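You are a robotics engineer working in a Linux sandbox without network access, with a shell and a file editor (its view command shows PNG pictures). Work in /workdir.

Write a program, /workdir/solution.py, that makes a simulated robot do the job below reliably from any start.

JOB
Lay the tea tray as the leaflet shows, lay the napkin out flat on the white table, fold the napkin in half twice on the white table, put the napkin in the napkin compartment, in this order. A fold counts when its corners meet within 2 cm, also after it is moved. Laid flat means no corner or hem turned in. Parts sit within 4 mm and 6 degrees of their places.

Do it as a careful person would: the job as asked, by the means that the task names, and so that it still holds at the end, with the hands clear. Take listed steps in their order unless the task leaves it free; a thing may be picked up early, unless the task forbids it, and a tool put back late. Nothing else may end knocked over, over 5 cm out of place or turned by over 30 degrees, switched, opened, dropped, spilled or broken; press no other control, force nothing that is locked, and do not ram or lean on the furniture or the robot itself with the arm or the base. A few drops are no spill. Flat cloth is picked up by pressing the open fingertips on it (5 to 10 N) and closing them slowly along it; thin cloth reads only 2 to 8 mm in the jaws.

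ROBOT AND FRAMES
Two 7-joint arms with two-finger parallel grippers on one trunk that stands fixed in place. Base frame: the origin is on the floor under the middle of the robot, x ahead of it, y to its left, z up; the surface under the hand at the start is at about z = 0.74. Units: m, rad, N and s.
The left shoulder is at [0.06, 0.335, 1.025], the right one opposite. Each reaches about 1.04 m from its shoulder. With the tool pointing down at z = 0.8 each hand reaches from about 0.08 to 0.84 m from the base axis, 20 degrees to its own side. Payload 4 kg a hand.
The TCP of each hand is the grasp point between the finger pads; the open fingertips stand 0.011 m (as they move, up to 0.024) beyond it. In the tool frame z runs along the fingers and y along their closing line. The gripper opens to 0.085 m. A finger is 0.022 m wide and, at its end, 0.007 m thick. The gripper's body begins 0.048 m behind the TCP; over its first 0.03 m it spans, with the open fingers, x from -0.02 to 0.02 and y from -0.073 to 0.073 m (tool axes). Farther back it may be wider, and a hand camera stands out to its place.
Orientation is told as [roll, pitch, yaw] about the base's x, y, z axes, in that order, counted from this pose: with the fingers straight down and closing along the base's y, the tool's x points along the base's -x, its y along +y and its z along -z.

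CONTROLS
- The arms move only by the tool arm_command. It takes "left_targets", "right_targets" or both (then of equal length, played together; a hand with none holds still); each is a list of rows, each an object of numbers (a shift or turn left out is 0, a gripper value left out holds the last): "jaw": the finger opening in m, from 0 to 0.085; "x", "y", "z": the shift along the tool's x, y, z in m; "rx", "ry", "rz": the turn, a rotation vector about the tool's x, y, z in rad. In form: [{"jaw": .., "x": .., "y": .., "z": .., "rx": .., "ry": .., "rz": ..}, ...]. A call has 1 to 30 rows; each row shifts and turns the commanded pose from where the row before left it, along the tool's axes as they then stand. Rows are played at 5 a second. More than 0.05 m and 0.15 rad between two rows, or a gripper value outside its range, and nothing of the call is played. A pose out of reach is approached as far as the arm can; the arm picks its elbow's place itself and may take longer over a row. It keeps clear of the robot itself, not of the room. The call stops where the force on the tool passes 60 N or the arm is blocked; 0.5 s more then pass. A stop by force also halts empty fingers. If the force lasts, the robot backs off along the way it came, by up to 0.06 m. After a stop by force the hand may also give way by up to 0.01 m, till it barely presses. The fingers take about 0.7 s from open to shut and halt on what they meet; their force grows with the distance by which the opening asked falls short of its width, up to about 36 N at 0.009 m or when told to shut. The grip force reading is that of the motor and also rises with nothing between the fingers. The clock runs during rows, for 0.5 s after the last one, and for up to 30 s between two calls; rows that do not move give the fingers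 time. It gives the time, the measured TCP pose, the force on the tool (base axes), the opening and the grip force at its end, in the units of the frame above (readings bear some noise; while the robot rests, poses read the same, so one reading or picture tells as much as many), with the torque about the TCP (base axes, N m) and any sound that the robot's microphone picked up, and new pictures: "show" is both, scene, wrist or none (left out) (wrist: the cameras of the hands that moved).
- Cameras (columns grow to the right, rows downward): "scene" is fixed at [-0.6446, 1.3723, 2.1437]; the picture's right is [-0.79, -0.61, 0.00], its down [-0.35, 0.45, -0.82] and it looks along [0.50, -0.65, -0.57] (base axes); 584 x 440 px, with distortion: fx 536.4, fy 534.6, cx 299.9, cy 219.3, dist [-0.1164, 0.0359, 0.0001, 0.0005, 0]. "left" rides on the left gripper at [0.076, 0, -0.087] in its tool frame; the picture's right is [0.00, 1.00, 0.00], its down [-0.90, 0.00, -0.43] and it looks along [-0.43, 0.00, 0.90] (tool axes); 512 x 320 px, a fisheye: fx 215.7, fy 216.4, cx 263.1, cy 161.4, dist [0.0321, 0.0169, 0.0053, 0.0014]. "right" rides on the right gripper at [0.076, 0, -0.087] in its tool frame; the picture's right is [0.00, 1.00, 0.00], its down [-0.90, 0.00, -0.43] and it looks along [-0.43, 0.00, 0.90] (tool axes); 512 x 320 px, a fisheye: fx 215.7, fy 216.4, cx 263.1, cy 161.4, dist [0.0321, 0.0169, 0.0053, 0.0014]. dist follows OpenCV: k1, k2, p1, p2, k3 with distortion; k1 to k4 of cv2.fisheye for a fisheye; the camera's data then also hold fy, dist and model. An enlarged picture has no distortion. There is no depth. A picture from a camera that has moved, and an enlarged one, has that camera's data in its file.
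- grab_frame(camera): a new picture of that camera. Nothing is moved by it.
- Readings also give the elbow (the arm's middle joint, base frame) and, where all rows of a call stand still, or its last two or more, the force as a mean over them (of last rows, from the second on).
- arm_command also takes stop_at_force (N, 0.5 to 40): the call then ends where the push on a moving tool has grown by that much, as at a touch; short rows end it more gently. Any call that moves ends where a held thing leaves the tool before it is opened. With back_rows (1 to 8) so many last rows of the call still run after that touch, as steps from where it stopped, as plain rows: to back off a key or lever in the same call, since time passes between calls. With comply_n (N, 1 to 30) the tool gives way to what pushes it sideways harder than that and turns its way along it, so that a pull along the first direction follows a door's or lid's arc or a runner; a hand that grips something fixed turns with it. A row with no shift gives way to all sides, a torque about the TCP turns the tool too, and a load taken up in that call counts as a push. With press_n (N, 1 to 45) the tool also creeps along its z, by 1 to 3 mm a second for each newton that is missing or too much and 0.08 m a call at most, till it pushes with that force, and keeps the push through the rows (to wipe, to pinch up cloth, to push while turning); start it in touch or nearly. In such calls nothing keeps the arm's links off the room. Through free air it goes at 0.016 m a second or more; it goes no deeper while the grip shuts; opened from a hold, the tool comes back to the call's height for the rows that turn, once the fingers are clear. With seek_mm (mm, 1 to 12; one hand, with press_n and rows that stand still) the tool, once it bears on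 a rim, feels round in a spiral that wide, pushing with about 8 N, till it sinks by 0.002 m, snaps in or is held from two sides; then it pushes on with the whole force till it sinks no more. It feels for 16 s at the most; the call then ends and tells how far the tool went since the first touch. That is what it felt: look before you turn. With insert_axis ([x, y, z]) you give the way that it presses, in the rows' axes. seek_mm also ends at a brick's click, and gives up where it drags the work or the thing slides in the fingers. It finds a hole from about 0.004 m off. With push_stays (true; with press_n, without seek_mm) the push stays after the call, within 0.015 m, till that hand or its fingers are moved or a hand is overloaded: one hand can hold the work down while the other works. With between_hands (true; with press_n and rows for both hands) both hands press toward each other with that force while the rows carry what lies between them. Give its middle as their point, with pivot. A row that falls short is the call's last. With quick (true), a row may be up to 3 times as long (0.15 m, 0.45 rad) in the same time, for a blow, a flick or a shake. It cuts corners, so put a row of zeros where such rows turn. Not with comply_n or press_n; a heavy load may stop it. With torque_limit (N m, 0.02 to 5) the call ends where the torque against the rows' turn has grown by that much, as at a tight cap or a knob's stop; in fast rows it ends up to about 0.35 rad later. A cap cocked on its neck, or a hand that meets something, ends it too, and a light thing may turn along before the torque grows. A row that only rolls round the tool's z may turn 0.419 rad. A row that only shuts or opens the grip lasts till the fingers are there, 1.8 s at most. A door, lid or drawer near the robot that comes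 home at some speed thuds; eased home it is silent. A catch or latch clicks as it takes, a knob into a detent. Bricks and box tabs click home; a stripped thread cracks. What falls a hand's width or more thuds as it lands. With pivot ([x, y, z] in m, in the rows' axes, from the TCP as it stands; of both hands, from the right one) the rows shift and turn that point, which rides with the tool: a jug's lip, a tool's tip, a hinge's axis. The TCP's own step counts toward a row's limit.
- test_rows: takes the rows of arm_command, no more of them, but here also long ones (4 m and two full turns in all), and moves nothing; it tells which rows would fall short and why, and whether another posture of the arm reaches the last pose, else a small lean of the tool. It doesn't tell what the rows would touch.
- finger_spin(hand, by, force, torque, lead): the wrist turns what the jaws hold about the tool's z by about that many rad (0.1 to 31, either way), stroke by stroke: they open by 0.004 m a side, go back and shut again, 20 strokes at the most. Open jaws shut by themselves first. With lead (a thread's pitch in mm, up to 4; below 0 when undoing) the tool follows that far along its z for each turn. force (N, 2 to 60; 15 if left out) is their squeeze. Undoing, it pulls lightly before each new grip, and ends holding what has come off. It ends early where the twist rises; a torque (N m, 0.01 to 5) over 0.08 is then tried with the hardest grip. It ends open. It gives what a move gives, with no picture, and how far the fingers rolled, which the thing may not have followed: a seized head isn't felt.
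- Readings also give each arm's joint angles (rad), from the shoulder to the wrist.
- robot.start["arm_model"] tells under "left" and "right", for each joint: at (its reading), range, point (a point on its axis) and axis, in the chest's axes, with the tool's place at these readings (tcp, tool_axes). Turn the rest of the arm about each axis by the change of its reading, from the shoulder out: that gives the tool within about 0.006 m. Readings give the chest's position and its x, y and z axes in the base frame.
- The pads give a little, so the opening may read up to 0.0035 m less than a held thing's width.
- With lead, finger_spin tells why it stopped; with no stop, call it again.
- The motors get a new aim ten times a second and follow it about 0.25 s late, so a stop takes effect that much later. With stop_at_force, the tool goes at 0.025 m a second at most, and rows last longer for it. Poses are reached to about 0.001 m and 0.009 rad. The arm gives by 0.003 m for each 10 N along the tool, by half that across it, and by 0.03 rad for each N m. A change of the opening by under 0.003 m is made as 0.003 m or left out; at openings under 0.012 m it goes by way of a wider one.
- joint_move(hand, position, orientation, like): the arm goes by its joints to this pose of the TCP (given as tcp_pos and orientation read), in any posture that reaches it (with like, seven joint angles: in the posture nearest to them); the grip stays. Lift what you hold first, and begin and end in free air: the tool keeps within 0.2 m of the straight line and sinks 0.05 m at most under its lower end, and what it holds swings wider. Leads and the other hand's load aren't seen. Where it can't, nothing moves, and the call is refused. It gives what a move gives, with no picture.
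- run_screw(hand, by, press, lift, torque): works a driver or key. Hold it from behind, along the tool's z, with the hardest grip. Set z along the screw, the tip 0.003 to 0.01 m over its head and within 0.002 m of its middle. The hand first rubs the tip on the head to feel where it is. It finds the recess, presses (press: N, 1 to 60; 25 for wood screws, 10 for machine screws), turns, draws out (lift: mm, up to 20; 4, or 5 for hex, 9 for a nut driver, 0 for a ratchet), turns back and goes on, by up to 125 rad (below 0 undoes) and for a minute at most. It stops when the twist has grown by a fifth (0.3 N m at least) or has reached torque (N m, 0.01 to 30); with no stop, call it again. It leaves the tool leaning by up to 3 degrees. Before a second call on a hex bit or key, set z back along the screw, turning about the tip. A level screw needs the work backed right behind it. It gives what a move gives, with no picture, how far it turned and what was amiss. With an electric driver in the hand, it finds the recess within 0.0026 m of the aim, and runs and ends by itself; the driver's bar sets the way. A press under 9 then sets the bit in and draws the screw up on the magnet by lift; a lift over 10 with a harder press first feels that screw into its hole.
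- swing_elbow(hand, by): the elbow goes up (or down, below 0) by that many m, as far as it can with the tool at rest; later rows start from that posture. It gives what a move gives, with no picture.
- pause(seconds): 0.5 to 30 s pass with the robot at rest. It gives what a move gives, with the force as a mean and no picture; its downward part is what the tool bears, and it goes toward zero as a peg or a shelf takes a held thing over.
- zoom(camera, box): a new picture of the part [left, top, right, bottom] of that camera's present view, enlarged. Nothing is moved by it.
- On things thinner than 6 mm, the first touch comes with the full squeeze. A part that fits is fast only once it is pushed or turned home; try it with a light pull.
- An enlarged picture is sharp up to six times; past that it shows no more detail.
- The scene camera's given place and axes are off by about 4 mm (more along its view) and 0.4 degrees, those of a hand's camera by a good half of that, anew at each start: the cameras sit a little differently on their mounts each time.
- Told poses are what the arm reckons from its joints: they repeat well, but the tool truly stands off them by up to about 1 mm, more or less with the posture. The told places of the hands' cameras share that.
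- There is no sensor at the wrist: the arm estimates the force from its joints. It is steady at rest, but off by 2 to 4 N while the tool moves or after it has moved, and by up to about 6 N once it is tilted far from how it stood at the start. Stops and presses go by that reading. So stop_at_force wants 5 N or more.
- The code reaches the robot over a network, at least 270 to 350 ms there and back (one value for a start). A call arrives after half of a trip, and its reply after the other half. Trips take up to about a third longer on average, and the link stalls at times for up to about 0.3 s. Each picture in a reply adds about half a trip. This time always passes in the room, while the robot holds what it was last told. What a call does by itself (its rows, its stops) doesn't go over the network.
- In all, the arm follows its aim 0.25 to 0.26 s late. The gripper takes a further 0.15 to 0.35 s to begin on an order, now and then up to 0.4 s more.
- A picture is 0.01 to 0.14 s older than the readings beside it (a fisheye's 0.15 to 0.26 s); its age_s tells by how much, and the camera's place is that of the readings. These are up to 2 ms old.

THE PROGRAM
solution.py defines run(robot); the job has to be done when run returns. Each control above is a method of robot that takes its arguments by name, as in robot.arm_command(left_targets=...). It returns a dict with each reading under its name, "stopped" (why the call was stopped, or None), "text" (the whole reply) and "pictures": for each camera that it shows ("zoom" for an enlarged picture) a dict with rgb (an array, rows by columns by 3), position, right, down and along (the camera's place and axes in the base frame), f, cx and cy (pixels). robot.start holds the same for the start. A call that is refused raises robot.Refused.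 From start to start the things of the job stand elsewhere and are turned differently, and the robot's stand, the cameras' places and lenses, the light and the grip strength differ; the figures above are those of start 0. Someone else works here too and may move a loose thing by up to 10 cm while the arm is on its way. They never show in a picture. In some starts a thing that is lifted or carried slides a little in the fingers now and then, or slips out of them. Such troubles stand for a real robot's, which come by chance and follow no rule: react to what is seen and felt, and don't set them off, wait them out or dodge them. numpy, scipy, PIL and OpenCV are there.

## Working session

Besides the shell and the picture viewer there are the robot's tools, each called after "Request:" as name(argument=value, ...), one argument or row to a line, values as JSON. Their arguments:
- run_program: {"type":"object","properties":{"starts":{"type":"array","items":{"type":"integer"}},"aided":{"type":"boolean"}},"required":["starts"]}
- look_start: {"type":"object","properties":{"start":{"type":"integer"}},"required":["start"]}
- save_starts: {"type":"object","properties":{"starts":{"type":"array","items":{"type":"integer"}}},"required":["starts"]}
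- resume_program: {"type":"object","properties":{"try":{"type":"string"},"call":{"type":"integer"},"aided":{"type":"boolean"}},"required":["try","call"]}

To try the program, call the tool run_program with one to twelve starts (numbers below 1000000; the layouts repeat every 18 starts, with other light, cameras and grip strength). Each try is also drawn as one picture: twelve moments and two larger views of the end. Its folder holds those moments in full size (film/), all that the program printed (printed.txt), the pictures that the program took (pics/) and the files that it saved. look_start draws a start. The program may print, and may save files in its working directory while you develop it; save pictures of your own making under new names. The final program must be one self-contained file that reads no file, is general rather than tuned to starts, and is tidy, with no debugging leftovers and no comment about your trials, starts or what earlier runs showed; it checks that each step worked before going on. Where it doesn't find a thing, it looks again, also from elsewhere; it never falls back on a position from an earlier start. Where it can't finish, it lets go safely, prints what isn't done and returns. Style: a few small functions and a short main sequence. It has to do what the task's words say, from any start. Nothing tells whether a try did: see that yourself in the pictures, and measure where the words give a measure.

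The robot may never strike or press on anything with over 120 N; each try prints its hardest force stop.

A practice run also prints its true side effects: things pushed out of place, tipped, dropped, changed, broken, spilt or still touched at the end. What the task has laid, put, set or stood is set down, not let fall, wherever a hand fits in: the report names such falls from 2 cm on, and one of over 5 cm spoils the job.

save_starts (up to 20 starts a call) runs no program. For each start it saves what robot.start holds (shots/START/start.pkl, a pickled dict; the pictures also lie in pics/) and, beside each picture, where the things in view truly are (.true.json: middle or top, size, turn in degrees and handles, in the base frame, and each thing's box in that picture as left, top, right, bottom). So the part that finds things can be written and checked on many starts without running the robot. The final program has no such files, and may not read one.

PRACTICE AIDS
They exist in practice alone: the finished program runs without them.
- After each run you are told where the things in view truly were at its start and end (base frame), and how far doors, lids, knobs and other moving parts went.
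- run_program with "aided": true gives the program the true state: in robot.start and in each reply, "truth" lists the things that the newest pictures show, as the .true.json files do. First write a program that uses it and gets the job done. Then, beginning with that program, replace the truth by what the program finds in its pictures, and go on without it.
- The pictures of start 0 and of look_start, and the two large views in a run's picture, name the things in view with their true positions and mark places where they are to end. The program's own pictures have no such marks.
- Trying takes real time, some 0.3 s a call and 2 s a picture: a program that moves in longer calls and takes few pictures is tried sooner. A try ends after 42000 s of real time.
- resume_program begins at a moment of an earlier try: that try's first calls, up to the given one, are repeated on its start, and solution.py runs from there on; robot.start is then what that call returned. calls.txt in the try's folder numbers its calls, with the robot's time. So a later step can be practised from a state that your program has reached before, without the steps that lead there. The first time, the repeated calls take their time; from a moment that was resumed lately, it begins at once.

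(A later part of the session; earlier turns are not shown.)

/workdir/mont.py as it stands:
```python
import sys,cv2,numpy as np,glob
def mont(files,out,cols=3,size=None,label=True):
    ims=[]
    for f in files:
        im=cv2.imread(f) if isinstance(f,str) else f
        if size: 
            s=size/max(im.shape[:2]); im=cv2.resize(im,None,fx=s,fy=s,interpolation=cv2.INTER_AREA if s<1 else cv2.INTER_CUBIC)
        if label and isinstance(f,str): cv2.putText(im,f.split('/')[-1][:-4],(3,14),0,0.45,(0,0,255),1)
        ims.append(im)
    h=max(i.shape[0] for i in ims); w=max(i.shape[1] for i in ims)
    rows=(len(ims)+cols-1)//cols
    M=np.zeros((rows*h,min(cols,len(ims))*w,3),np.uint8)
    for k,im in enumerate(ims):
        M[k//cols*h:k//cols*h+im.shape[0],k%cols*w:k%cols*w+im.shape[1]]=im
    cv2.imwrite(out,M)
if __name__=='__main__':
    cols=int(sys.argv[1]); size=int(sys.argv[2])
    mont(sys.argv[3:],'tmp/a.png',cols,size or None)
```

View /workdir/tmp/a.png

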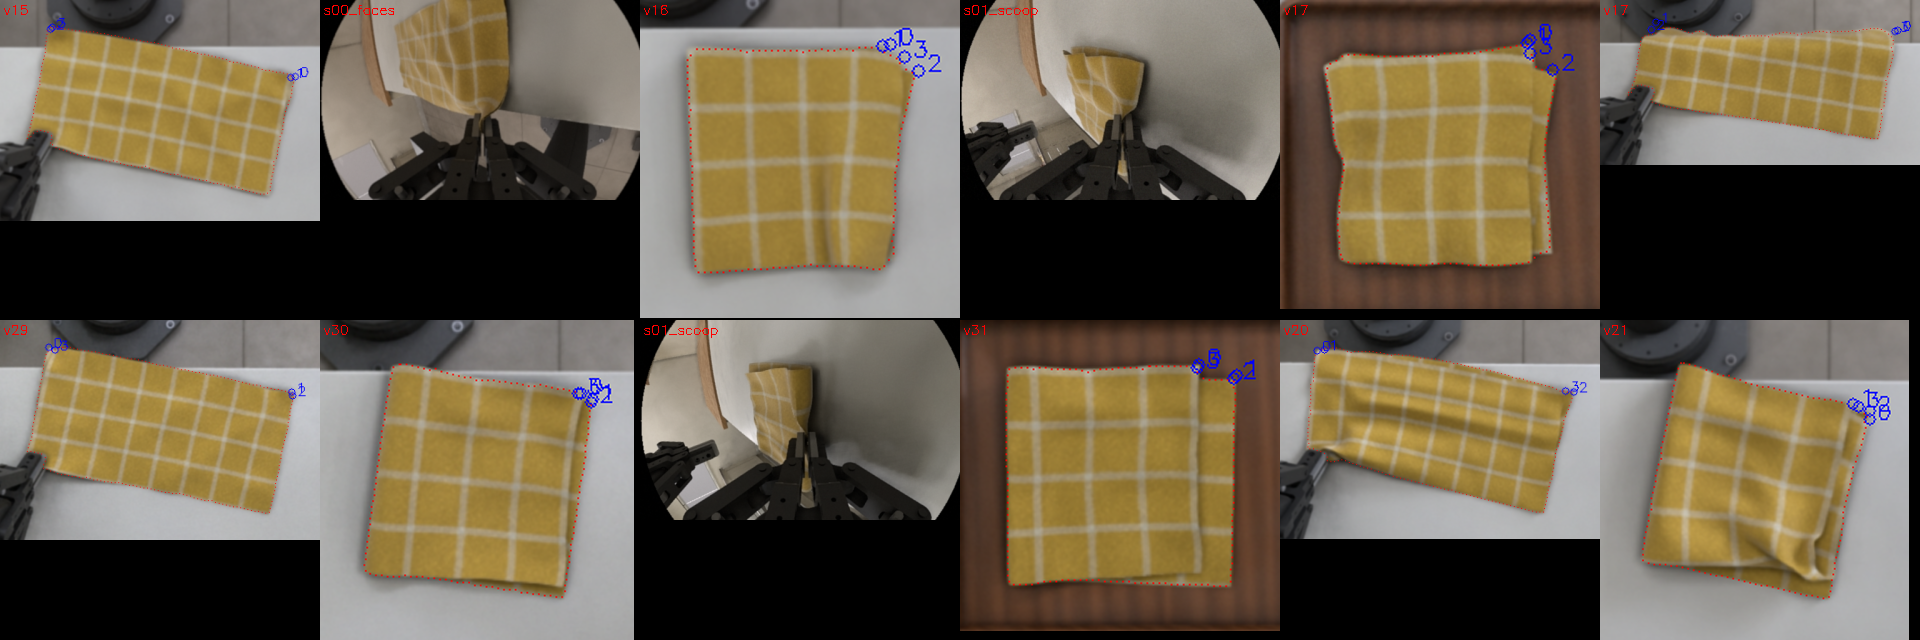

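```bash
cd /workdir && ls runs/064_start7/pics | head -6; python3 mont.py 4 360 $(for s in 7 14 2 1; do ls runs/064_start$s/pics/*zoom*.png | head -1; done)
```

```text
000_left.json
000_left.png
000_right.json
000_right.png
000_scene.json
000_scene.png
```

View /workdir/tmp/a.png

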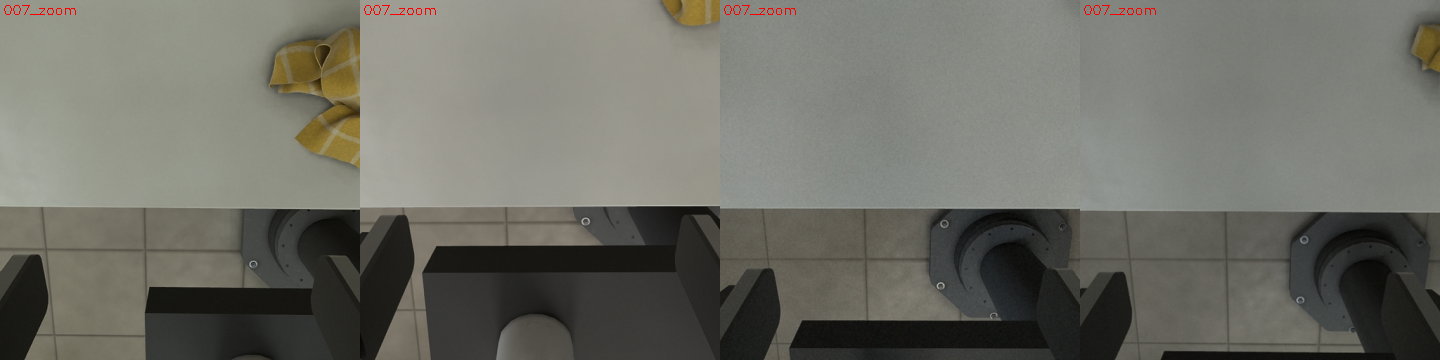

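```bash
cd /workdir && ls runs/064_start8/pics | tail -24 | tr '\n' ' '; tail -42 runs/064_start8/calls.txt | awk '{printf "%s:%s:%s ",$1,$2,substr($4,1,4)}'; ls runs/064_start8/film | tr '\n' ' '
```

```text
119_zoom.json 119_zoom.png 121_zoom.json 121_zoom.png 124_zoom.json 124_zoom.png 127_zoom.json 127_zoom.png 136_zoom.json 136_zoom.png 139_zoom.json 139_zoom.png 142_left.json 142_left.png 144_zoom.json 144_zoom.png 151_zoom.json 151_zoom.png 158_right.json 158_right.png 168_zoom.json 168_zoom.png 173_zoom.json 173_zoom.png 98:295.7:zoom 99:301.1:arm_ 100:305.9:arm_ 101:307.0:arm_ 102:310.6:arm_ 103:314.4:arm_ 104:316.7:arm_ 105:320.3:arm_ 106:320.6:zoom 107:323.9:arm_ 108:324.2:zoom 109:327.0:arm_ 110:331.7:arm_ 111:332.0:grab 112:336.5:arm_ 113:336.8:zoom 114:340.2:arm_ 115:342.0:arm_ 116:343.8:arm_ 117:347.7:arm_ 118:350.4:arm_ 119:350.8:zoom 120:353.1:arm_ 121:354.9:arm_ 122:359.0:arm_ 123:361.8:arm_ 124:363.0:arm_ 125:363.3:grab 126:364.7:arm_ 127:368.7:arm_ 128:372.2:swin 129:374.4:arm_ 130:376.4:arm_ 131:378.1:arm_ 132:379.9:arm_ 133:381.9:arm_ 134:382.2:zoom 135:384.2:arm_ 136:388.4:arm_ 137:389.8:arm_ 138:391.5:arm_ 139:391.8:zoom 00_0s.png 01_25s.png 02_49s.png 03_75s.png 04_98s.png 05_124s.png 06_156s.png 07_186s.png 08_230s.png 09_289s.png 10_342s.png 11_392s.png 
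```

```bash
cd /workdir && ls && wc -l src/*.py && cat mk.sh && cat src/core.py
```

```text
__pycache__
jaw.py
kin.py
lg.sh
lg2.sh
lib.py
meas.py
mk.sh
mk1.py
mock.py
mont.py
pics
runs
shots
show.sh
solution.py
src
src_ctx4
src_ctx5
src_ctx6
src_ctx7
src_ctx8
start0
tmp
tools_mont.py
   178 src/base.py
    76 src/base0.py
   446 src/cloth.py
   355 src/core.py
   131 src/dev.py
    29 src/e1.py
    18 src/e10.py
    17 src/e11.py
    17 src/e12.py
    13 src/e13.py
     9 src/e14.py
    20 src/e15.py
    13 src/e16.py
    20 src/e17.py
    29 src/e2.py
    24 src/e3.py
    28 src/e4.py
    38 src/e5.py
    27 src/e6.py
    18 src/e7.py
    19 src/e8.py
    13 src/e9.py
    12 src/f1.py
    26 src/f2.py
    30 src/f3.py
    22 src/f4.py
    28 src/f5.py
    16 src/f6.py
   135 src/fold.py
    38 src/g1.py
    14 src/g2.py
    11 src/g3.py
    27 src/g4.py
    12 src/g5.py
    95 src/hooks.py
    27 src/k1.py
    17 src/m1.py
    40 src/m2.py
    25 src/m3.py
    17 src/m4.py
    15 src/m5.py
    23 src/s1.py
    24 src/t1.py
   291 src/tray.py
     7 src/ys.py
  2490 total
#!/bin/bash
cd /workdir; rm -rf tmp/var; mkdir -p tmp/var; chmod 777 tmp/var
cat $(for f in core "$@"; do echo src/$f.py; done) > solution.py; python3 -m py_compile solution.py; date
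from collections import namedtuple
from itertools import permutations

import cv2
import numpy as np
from scipy.optimize import least_squares
from scipy.spatial.transform import Rotation

HANDS = ("left", "right")
SIDE = {"left": 1, "right": -1}
SHOULDER = {h: np.array([0.06, 0.335 * SIDE[h], 1.025]) for h in HANDS}
WRIST = 0.31                  # from the TCP to the wrist centre
NEAR, REACH = 0.27, 0.715     # from the shoulder to the wrist centre
TIPS = 0.024                  # from the TCP to the shut fingertips
CAMERA = np.array([0.076, 0, -0.087])
DOWN = np.diag([-1.0, 1.0, -1.0])
POSTURE = [0.1, 0.1, 0.0, 1.5, 0.0, 1.5, 1.5]
TABLE_Z = 0.74
X, Y = np.eye(2)

# Balls (x, y, z, radius in tool axes) that stand for the hand, its camera and the wrist.
HAND_BALLS = np.array([
    [0, 0.02, -0.005, 0.02], [0, -0.02, -0.005, 0.02], [0, 0.04, -0.06, 0.027], [0, -0.04, -0.06, 0.027],
    [0, 0, -0.11, 0.045], [0, 0, -0.18, 0.048], [0, 0, -0.25, 0.05], [0, 0, -0.31, 0.065],
    [0.076, 0, -0.095, 0.028], [0.06, 0.025, -0.17, 0.03], [0.06, -0.025, -0.17, 0.03], [-0.05, 0, -0.11, 0.025]])

# tilt is a level vector: the way the fingers lean, as long as the angle.
Pose = namedtuple("Pose", "p yaw tilt jaw", defaults=(np.zeros(2), None))


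class Setback(Exception):
    """A step did not work; the caller looks again and starts it anew."""


class OutOfReach(Setback):
    """No hand pose was found for a step; nothing has moved."""


# ---------------------------------------------------------------- geometry

def norm(v):
    return np.linalg.norm(v, axis=-1)


def unit(v):
    return np.asarray(v, float) / (norm(v) + 1e-12)


def heading(v):
    return float(np.arctan2(v[1], v[0]))


def toward(angle):
    return np.array([np.cos(angle), np.sin(angle)])


def wrap(a, middle=0.0, period=2 * np.pi):
    return (a - middle + period / 2) % period - period / 2 + middle


def at(xy, z):
    return np.array([xy[0], xy[1], z])


def shifted(pose, xy=(0, 0), dz=0.0):
    return pose._replace(p=pose.p + at(xy, dz))


def raised(pose, dz):
    return shifted(pose, dz=dz)


def axes(pose):
    lean = Rotation.from_rotvec([pose.tilt[1], -pose.tilt[0], 0.0])
    return (lean * Rotation.from_euler("z", pose.yaw)).as_matrix() @ DOWN


def posed(p, R, yaw):
    """The pose with these axes, its yaw counted near a given one."""
    pose = Pose(p, 0.0, unit(R[:2, 2]) * np.arctan2(norm(R[:2, 2]), -R[2, 2]))
    return pose._replace(yaw=wrap(-heading((axes(pose).T @ R)[:, 0]), yaw))


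def fingertips(pose):
    return pose.p + TIPS * axes(pose)[:, 2]


def leaned(pose, lean):
    """The pose turned about its shut fingertips, so that the fingers lean that much more."""
    R = Rotation.from_rotvec([lean[1], -lean[0], 0.0]).as_matrix() @ axes(pose)
    return posed(fingertips(pose) - TIPS * R[:, 2], R, pose.yaw)._replace(jaw=pose.jaw)


def opened(pose, jaw):
    """The pose with the fingers opened; if one of them lies lower, it stays where it is."""
    R = axes(pose)
    return pose._replace(p=pose.p + R[:, 1] * np.clip(2 * R[2, 1], -1, 1) * jaw / 2 + R[:, 2] * 1.5 * jaw ** 2, jaw=jaw)


def arm_span(hand, pose):
    """From the shoulder to the wrist centre."""
    return pose.p - WRIST * axes(pose)[:, 2] - SHOULDER[hand]


def mid_yaw(hand, pose):
    """The yaw at which the wrist is in the middle of its range."""
    return heading(arm_span(hand, pose)) + np.pi * SIDE[hand]


def in_reach(hand, pose):
    """The pose, leaned as far as the arm needs to get there."""
    out = unit((pose.p - SHOULDER[hand])[:2])
    while norm(pose.tilt) < 1.3:
        span = norm(arm_span(hand, pose))
        if NEAR <= span <= REACH:
            break
        pose = pose._replace(tilt=pose.tilt + 0.004 * np.sign(span - NEAR) * out)
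    return pose


def blend(a, b, s):
    return Pose(*(u + s * (v - u) for u, v in zip(a[:3], b[:3])), b.jaw)


def fingertips_on(xy, z, yaw, pitch, jaw=0.0):
    """The pose that has the lowest edge of the fingertips at a height, the fingers pitched about their closing line."""
    pose = Pose(np.zeros(3), yaw, pitch * toward(yaw))
    return pose._replace(p=at(xy, z + 0.011 * abs(np.sin(pitch))) - (TIPS - 1.5 * jaw ** 2) * axes(pose)[:, 2])


def row_between(a, b):
    R = axes(a)
    step = (*(R.T @ (b.p - a.p)), *Rotation.from_matrix(R.T @ axes(b)).as_rotvec())
    row = dict(zip(("x", "y", "z", "rx", "ry", "rz"), map(float, step)))
    return row if b.jaw is None else {**row, "jaw": float(b.jaw)}


def hand_balls(pose):
    return pose.p + HAND_BALLS[:, :3] @ axes(pose).T


def hand_gap(a, b):
    return (norm(hand_balls(a)[:, None] - hand_balls(b)) - HAND_BALLS[:, 3] - HAND_BALLS[:, 3, None]).min()


# ---------------------------------------------------------------- pictures

def project(pic, points):
    """The pixels at which a hand camera's picture shows these points."""
    rays = (points - pic["position"]) @ np.array([pic["right"], pic["down"], pic["along"]]).T
    if pic.get("model") == "fisheye":
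        r = norm(rays[..., :2]) + 1e-12
        t = np.arctan2(r, rays[..., 2])
        scale = t * (1 + sum(k * t ** (2 * i + 2) for i, k in enumerate(pic["dist"]))) / r
    else:
        scale = 1 / np.maximum(rays[..., 2], 1e-6)
    return rays[..., :2] * scale[..., None] * [pic["f"], pic.get("fy", pic["f"])] + [pic["cx"], pic["cy"]]


def remounted(pic, mount):
    """The picture, its camera shifted by mount[:3] and turned by mount[3:] in its own axes."""
    R = np.array([pic["right"], pic["down"], pic["along"]]).T
    turned = R @ Rotation.from_rotvec(mount[3:]).as_matrix()
    return {**pic, "position": pic["position"] + R @ mount[:3], **dict(zip(("right", "down", "along"), turned.T))}


class Plan:
    """A picture redrawn as a map of a level plane: rows run along x, columns along y."""

    def __init__(self, pic, centre, half, z, res=0.001):
        steps = np.arange(-round(half / res), round(half / res) + 1) * res
        self.res = res
        self.xy = np.stack(np.meshgrid(centre[0] + steps, centre[1] + steps, indexing="ij"), -1)
        pixels = project(pic, np.dstack([self.xy, np.full(self.xy.shape[:2], z)]))
        self.rgb = cv2.remap(pic["rgb"], pixels.astype(np.float32), None, cv2.INTER_LINEAR).astype(np.float32)

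    def colours(self):
        """The map's colours as parts of the white table's."""
        rgb = cv2.GaussianBlur(self.rgb, (0, 0), 0.7)
        grey = rgb[(rgb.min(2) > 0.72 * rgb.max(2)) & (rgb.sum(2) > 150)]
        return rgb / (np.median(grey, 0) if len(grey) else 255.0)


class Shape:
    """The outline of the largest patch that a mask marks in a map."""

    def __init__(self, plan, mask, name):
        mask = cv2.morphologyEx(mask.astype(np.uint8), cv2.MORPH_OPEN, np.ones((3, 3), np.uint8))
        mask = cv2.morphologyEx(mask, cv2.MORPH_CLOSE, cv2.getStructuringElement(cv2.MORPH_ELLIPSE, (13, 13)))
        contour = max(cv2.findContours(mask, cv2.RETR_EXTERNAL, cv2.CHAIN_APPROX_NONE)[0], key=cv2.contourArea, default=None)
        if contour is None or cv2.contourArea(contour) * plan.res ** 2 < 0.002:
            raise Setback(f"the {name} is not in view")
        self.inside = plan.xy[cv2.drawContours(0 * mask, [contour], -1, 1, -1) > 0]
        self.outline = plan.xy[contour[:, 0, 1], contour[:, 0, 0]]
        self.centre = self.inside.mean(0)
        self.cell = plan.res ** 2
        self.area = len(self.inside) * self.cell

    def corners(self):
        """Where the lines along the four sides meet, in order round the shape."""
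        corners = cv2.boxPoints(cv2.minAreaRect(self.outline.astype(np.float32))).astype(float)
        for _ in range(2):
            lines = []
            for a, b in zip(corners, np.roll(corners, -1, 0)):
                way = unit(b - a)
                across = np.array([-way[1], way[0]])
                s, t = (self.outline - a) @ way, (self.outline - a) @ across
                on_side = (abs(t) < 0.03) & (s > 0.02) & (s < norm(b - a) - 0.02)
                slope, shift = np.polyfit(s[on_side], t[on_side], 1) if on_side.sum() > 20 else (0, 0)
                lines.append((across - slope * way, (across - slope * way) @ a + shift))
            corners = np.array([np.linalg.solve([m[0], n[0]], [m[1], n[1]]) for m, n in zip(lines[-1:] + lines, lines)])
        return corners

    def misfit(self, width, length):
        """How far the outline is from a rectangle of this size: at its corners, along its sides and in its size."""
        corners = self.corners()
        sides = norm(corners - np.roll(corners, 1, 0))
        quad = corners.astype(np.float32)
        return (max(norm(self.outline - c).min() for c in corners),
                max(abs(cv2.pointPolygonTest(quad, tuple(p), True)) for p in self.outline[::5]),
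                abs(np.sort(sides) - [width, width, length, length]).max())

    def middle_line(self, way):
        """The middles of the two opposite sides that lie most nearly along way from each other, the leading one first."""
        corners = self.corners()
        middles = (corners + np.roll(corners, 1, 0)) / 2
        k = np.argmax([unit(m - corners.mean(0)) @ way for m in middles])
        return middles[k], middles[k - 2]


# ---------------------------------------------------------------- the robot

class Rig:
    """Moves the hands through poses and takes their pictures."""

    def __init__(self, robot):
        self.robot = robot
        self.last = robot.start
        self.mount = {h: np.zeros(6) for h in HANDS}

    def pose(self, hand):
        R = Rotation.from_euler("xyz", self.last[hand + "_orientation"]).as_matrix() @ DOWN
        pose = posed(np.array(self.last[hand + "_tcp_pos"], float), R, 0.0)
        return pose._replace(yaw=wrap(pose.yaw, mid_yaw(hand, pose) - SIDE[hand] * self.last[hand + "_joint angles"][6]))

    def width(self, hand):
        return self.last[hand + "_gripper_width"]

    def settle(self, leeway=0.0):
        """Bring the arms into their usual posture, elbows up and wrists unwound, unless they are that near it."""
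        for hand in ("right", "left"):
            s = SIDE[hand]
            if abs(np.array(self.last[hand + "_joint angles"]) - POSTURE)[1:6].max() >= leeway:
                try:
                    self.last = self.robot.joint_move(hand=hand, position=[0.41, 0.30 * s, 1.10], orientation=[0.0, 0.0, s * np.pi / 2], like=POSTURE)
                except self.robot.Refused as refusal:
                    print("Settling the arms:", refusal)

    def tuck_elbow(self):
        """Bring the right elbow up if it has swung out toward the wall."""
        elbow = self.last["right_elbow"] - SHOULDER["right"]
        outward = unit(np.cross(arm_span("right", self.pose("right")), [0, 0, 1]))
        if elbow[1] < -0.05 and elbow @ outward > 0.07:
            try:
                self.last = self.robot.swing_elbow(hand="right", by=0.15)
            except self.robot.Refused as refusal:
                print("Raising the elbow:", refusal)

    def rows(self, ways, step):
        """Rows that take the hands through their ways of poses, in step with each other."""
        now = {h: self.pose(h) for h in ways}
        rows = {h: [] for h in ways}
        for goals in zip(*ways.values()):
            goals = {h: in_reach(h, g) for h, g in zip(ways, goals)}
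            count = int(max(norm(g.p - now[h].p) / step for h, g in goals.items())) + 1
            while True:
                stops = {h: [now[h]] + [in_reach(h, blend(now[h], g, (k + 1) / count)) for k in range(count)] for h, g in goals.items()}
                new = {h: [row_between(a, b) for a, b in zip(s, s[1:])] for h, s in stops.items()}
                turn = max(max(norm([r["rx"], r["ry"], r["rz"]]) for n in new.values() for r in n),
                           max(abs(g.yaw - now[h].yaw) / count for h, g in goals.items()))
                if turn < 0.145 or count > 90:
                    break
                count = max(count + 1, int(count * turn / 0.145))
            for h in ways:
                rows[h] += new[h]
            now = goals
        return rows

    def play(self, rows, **options):
        """Play rows; tells why they were stopped, if they were."""
        for i in range(0, max(map(len, rows.values())), 30):
            if "right" in rows:
                self.tuck_elbow()
            self.last = self.robot.arm_command(**{h + "_targets": r[i:i + 30] for h, r in rows.items()}, **options)
            if self.last["stopped"]:
                break
        return self.last["stopped"]

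    def attempt(self, ways, step=0.047, **options):
        return self.play(self.rows(ways, step), **options)

    def move(self, ways, step=0.047):
        """Go all the way, or raise a Setback."""
        stopped = self.attempt(ways, step)
        if stopped:
            raise Setback(stopped)
        for hand, way in ways.items():
            if norm(self.pose(hand).p - way[-1].p) > 0.02:
                raise Setback(f"the {hand} hand did not get to its place")

    def go(self, hand, *way, step=0.047):
        self.move({hand: way}, step)

    def look(self, hand, centre, half):
        """An enlarged picture of what lies within half of a point."""
        pose = self.pose(hand)
        R = axes(pose)
        lens = dict(position=pose.p + R @ CAMERA, right=R[:, 1], down=R @ [-0.902, 0, -0.431], along=R @ [-0.431, 0, 0.902],
                    f=215.7, cx=263.1, cy=161.4, model="fisheye", dist=[0.0321, 0.0169, 0.0053, 0.0014])
        pixels = project(lens, centre + half * np.array([at(toward(a), 0) for a in np.arange(16) * np.pi / 8]))
        box = np.clip([*pixels.min(0), *pixels.max(0)], 0, [512, 320, 512, 320])
        reply = self.robot.zoom(camera=hand, box=[int(b) for b in box])
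        return remounted(reply["pictures"]["zoom"], self.mount[hand])

    def calibrate(self, hand, centre, half, shape):
        """Work out how the camera sits on the hand from three views of a thing with four corners; tells these, the near right one first."""
        pictures, seen = [], []
        for quarters, height in ((3, 0.34), (2, 0.42), (1, 0.34)):
            self.go(hand, viewpoint(hand, centre, height, SIDE[hand] * quarters * np.pi / 2))
            self.mount[hand] = np.zeros(6)
            pictures.append(self.look(hand, centre, half))
            corners = shape(Plan(pictures[-1], centre, half, centre[2])).corners()
            seen.append(corners[np.argsort([wrap(heading(c - centre[:2])) for c in corners])])

        def pixels(pic, corners):
            return project(pic, np.c_[corners.reshape(4, 2), np.full(4, centre[2])]).ravel()

        def errors(v):
            return np.concatenate([150 * v[:6]] + [pixels(remounted(p, v[:6]), v[6:]) - pixels(p, c) for p, c in zip(pictures, seen)])

        best = least_squares(errors, np.r_[np.zeros(6), seen[1].ravel()], loss="soft_l1").x
        self.mount[hand] = best[:6]
        return best[6:].reshape(4, 2)


def viewpoint(hand, xy, height, yaw=None):
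    """The pose that holds the camera over a point, with the open fingers as far out of the way as the arm's reach allows."""
    out = unit(xy[:2] - SHOULDER[hand][:2])
    yaw = heading(out) + np.pi * SIDE[hand] if yaw is None else yaw
    for lean in np.arange(0, 1.0, 0.02):
        pose = Pose(np.zeros(3), yaw, lean * out - 0.17 * toward(yaw), 0.085)
        pose = pose._replace(p=at(xy, TABLE_Z + height) - axes(pose) @ CAMERA)
        if norm(arm_span(hand, pose)) < REACH:
            break
    return pose
```

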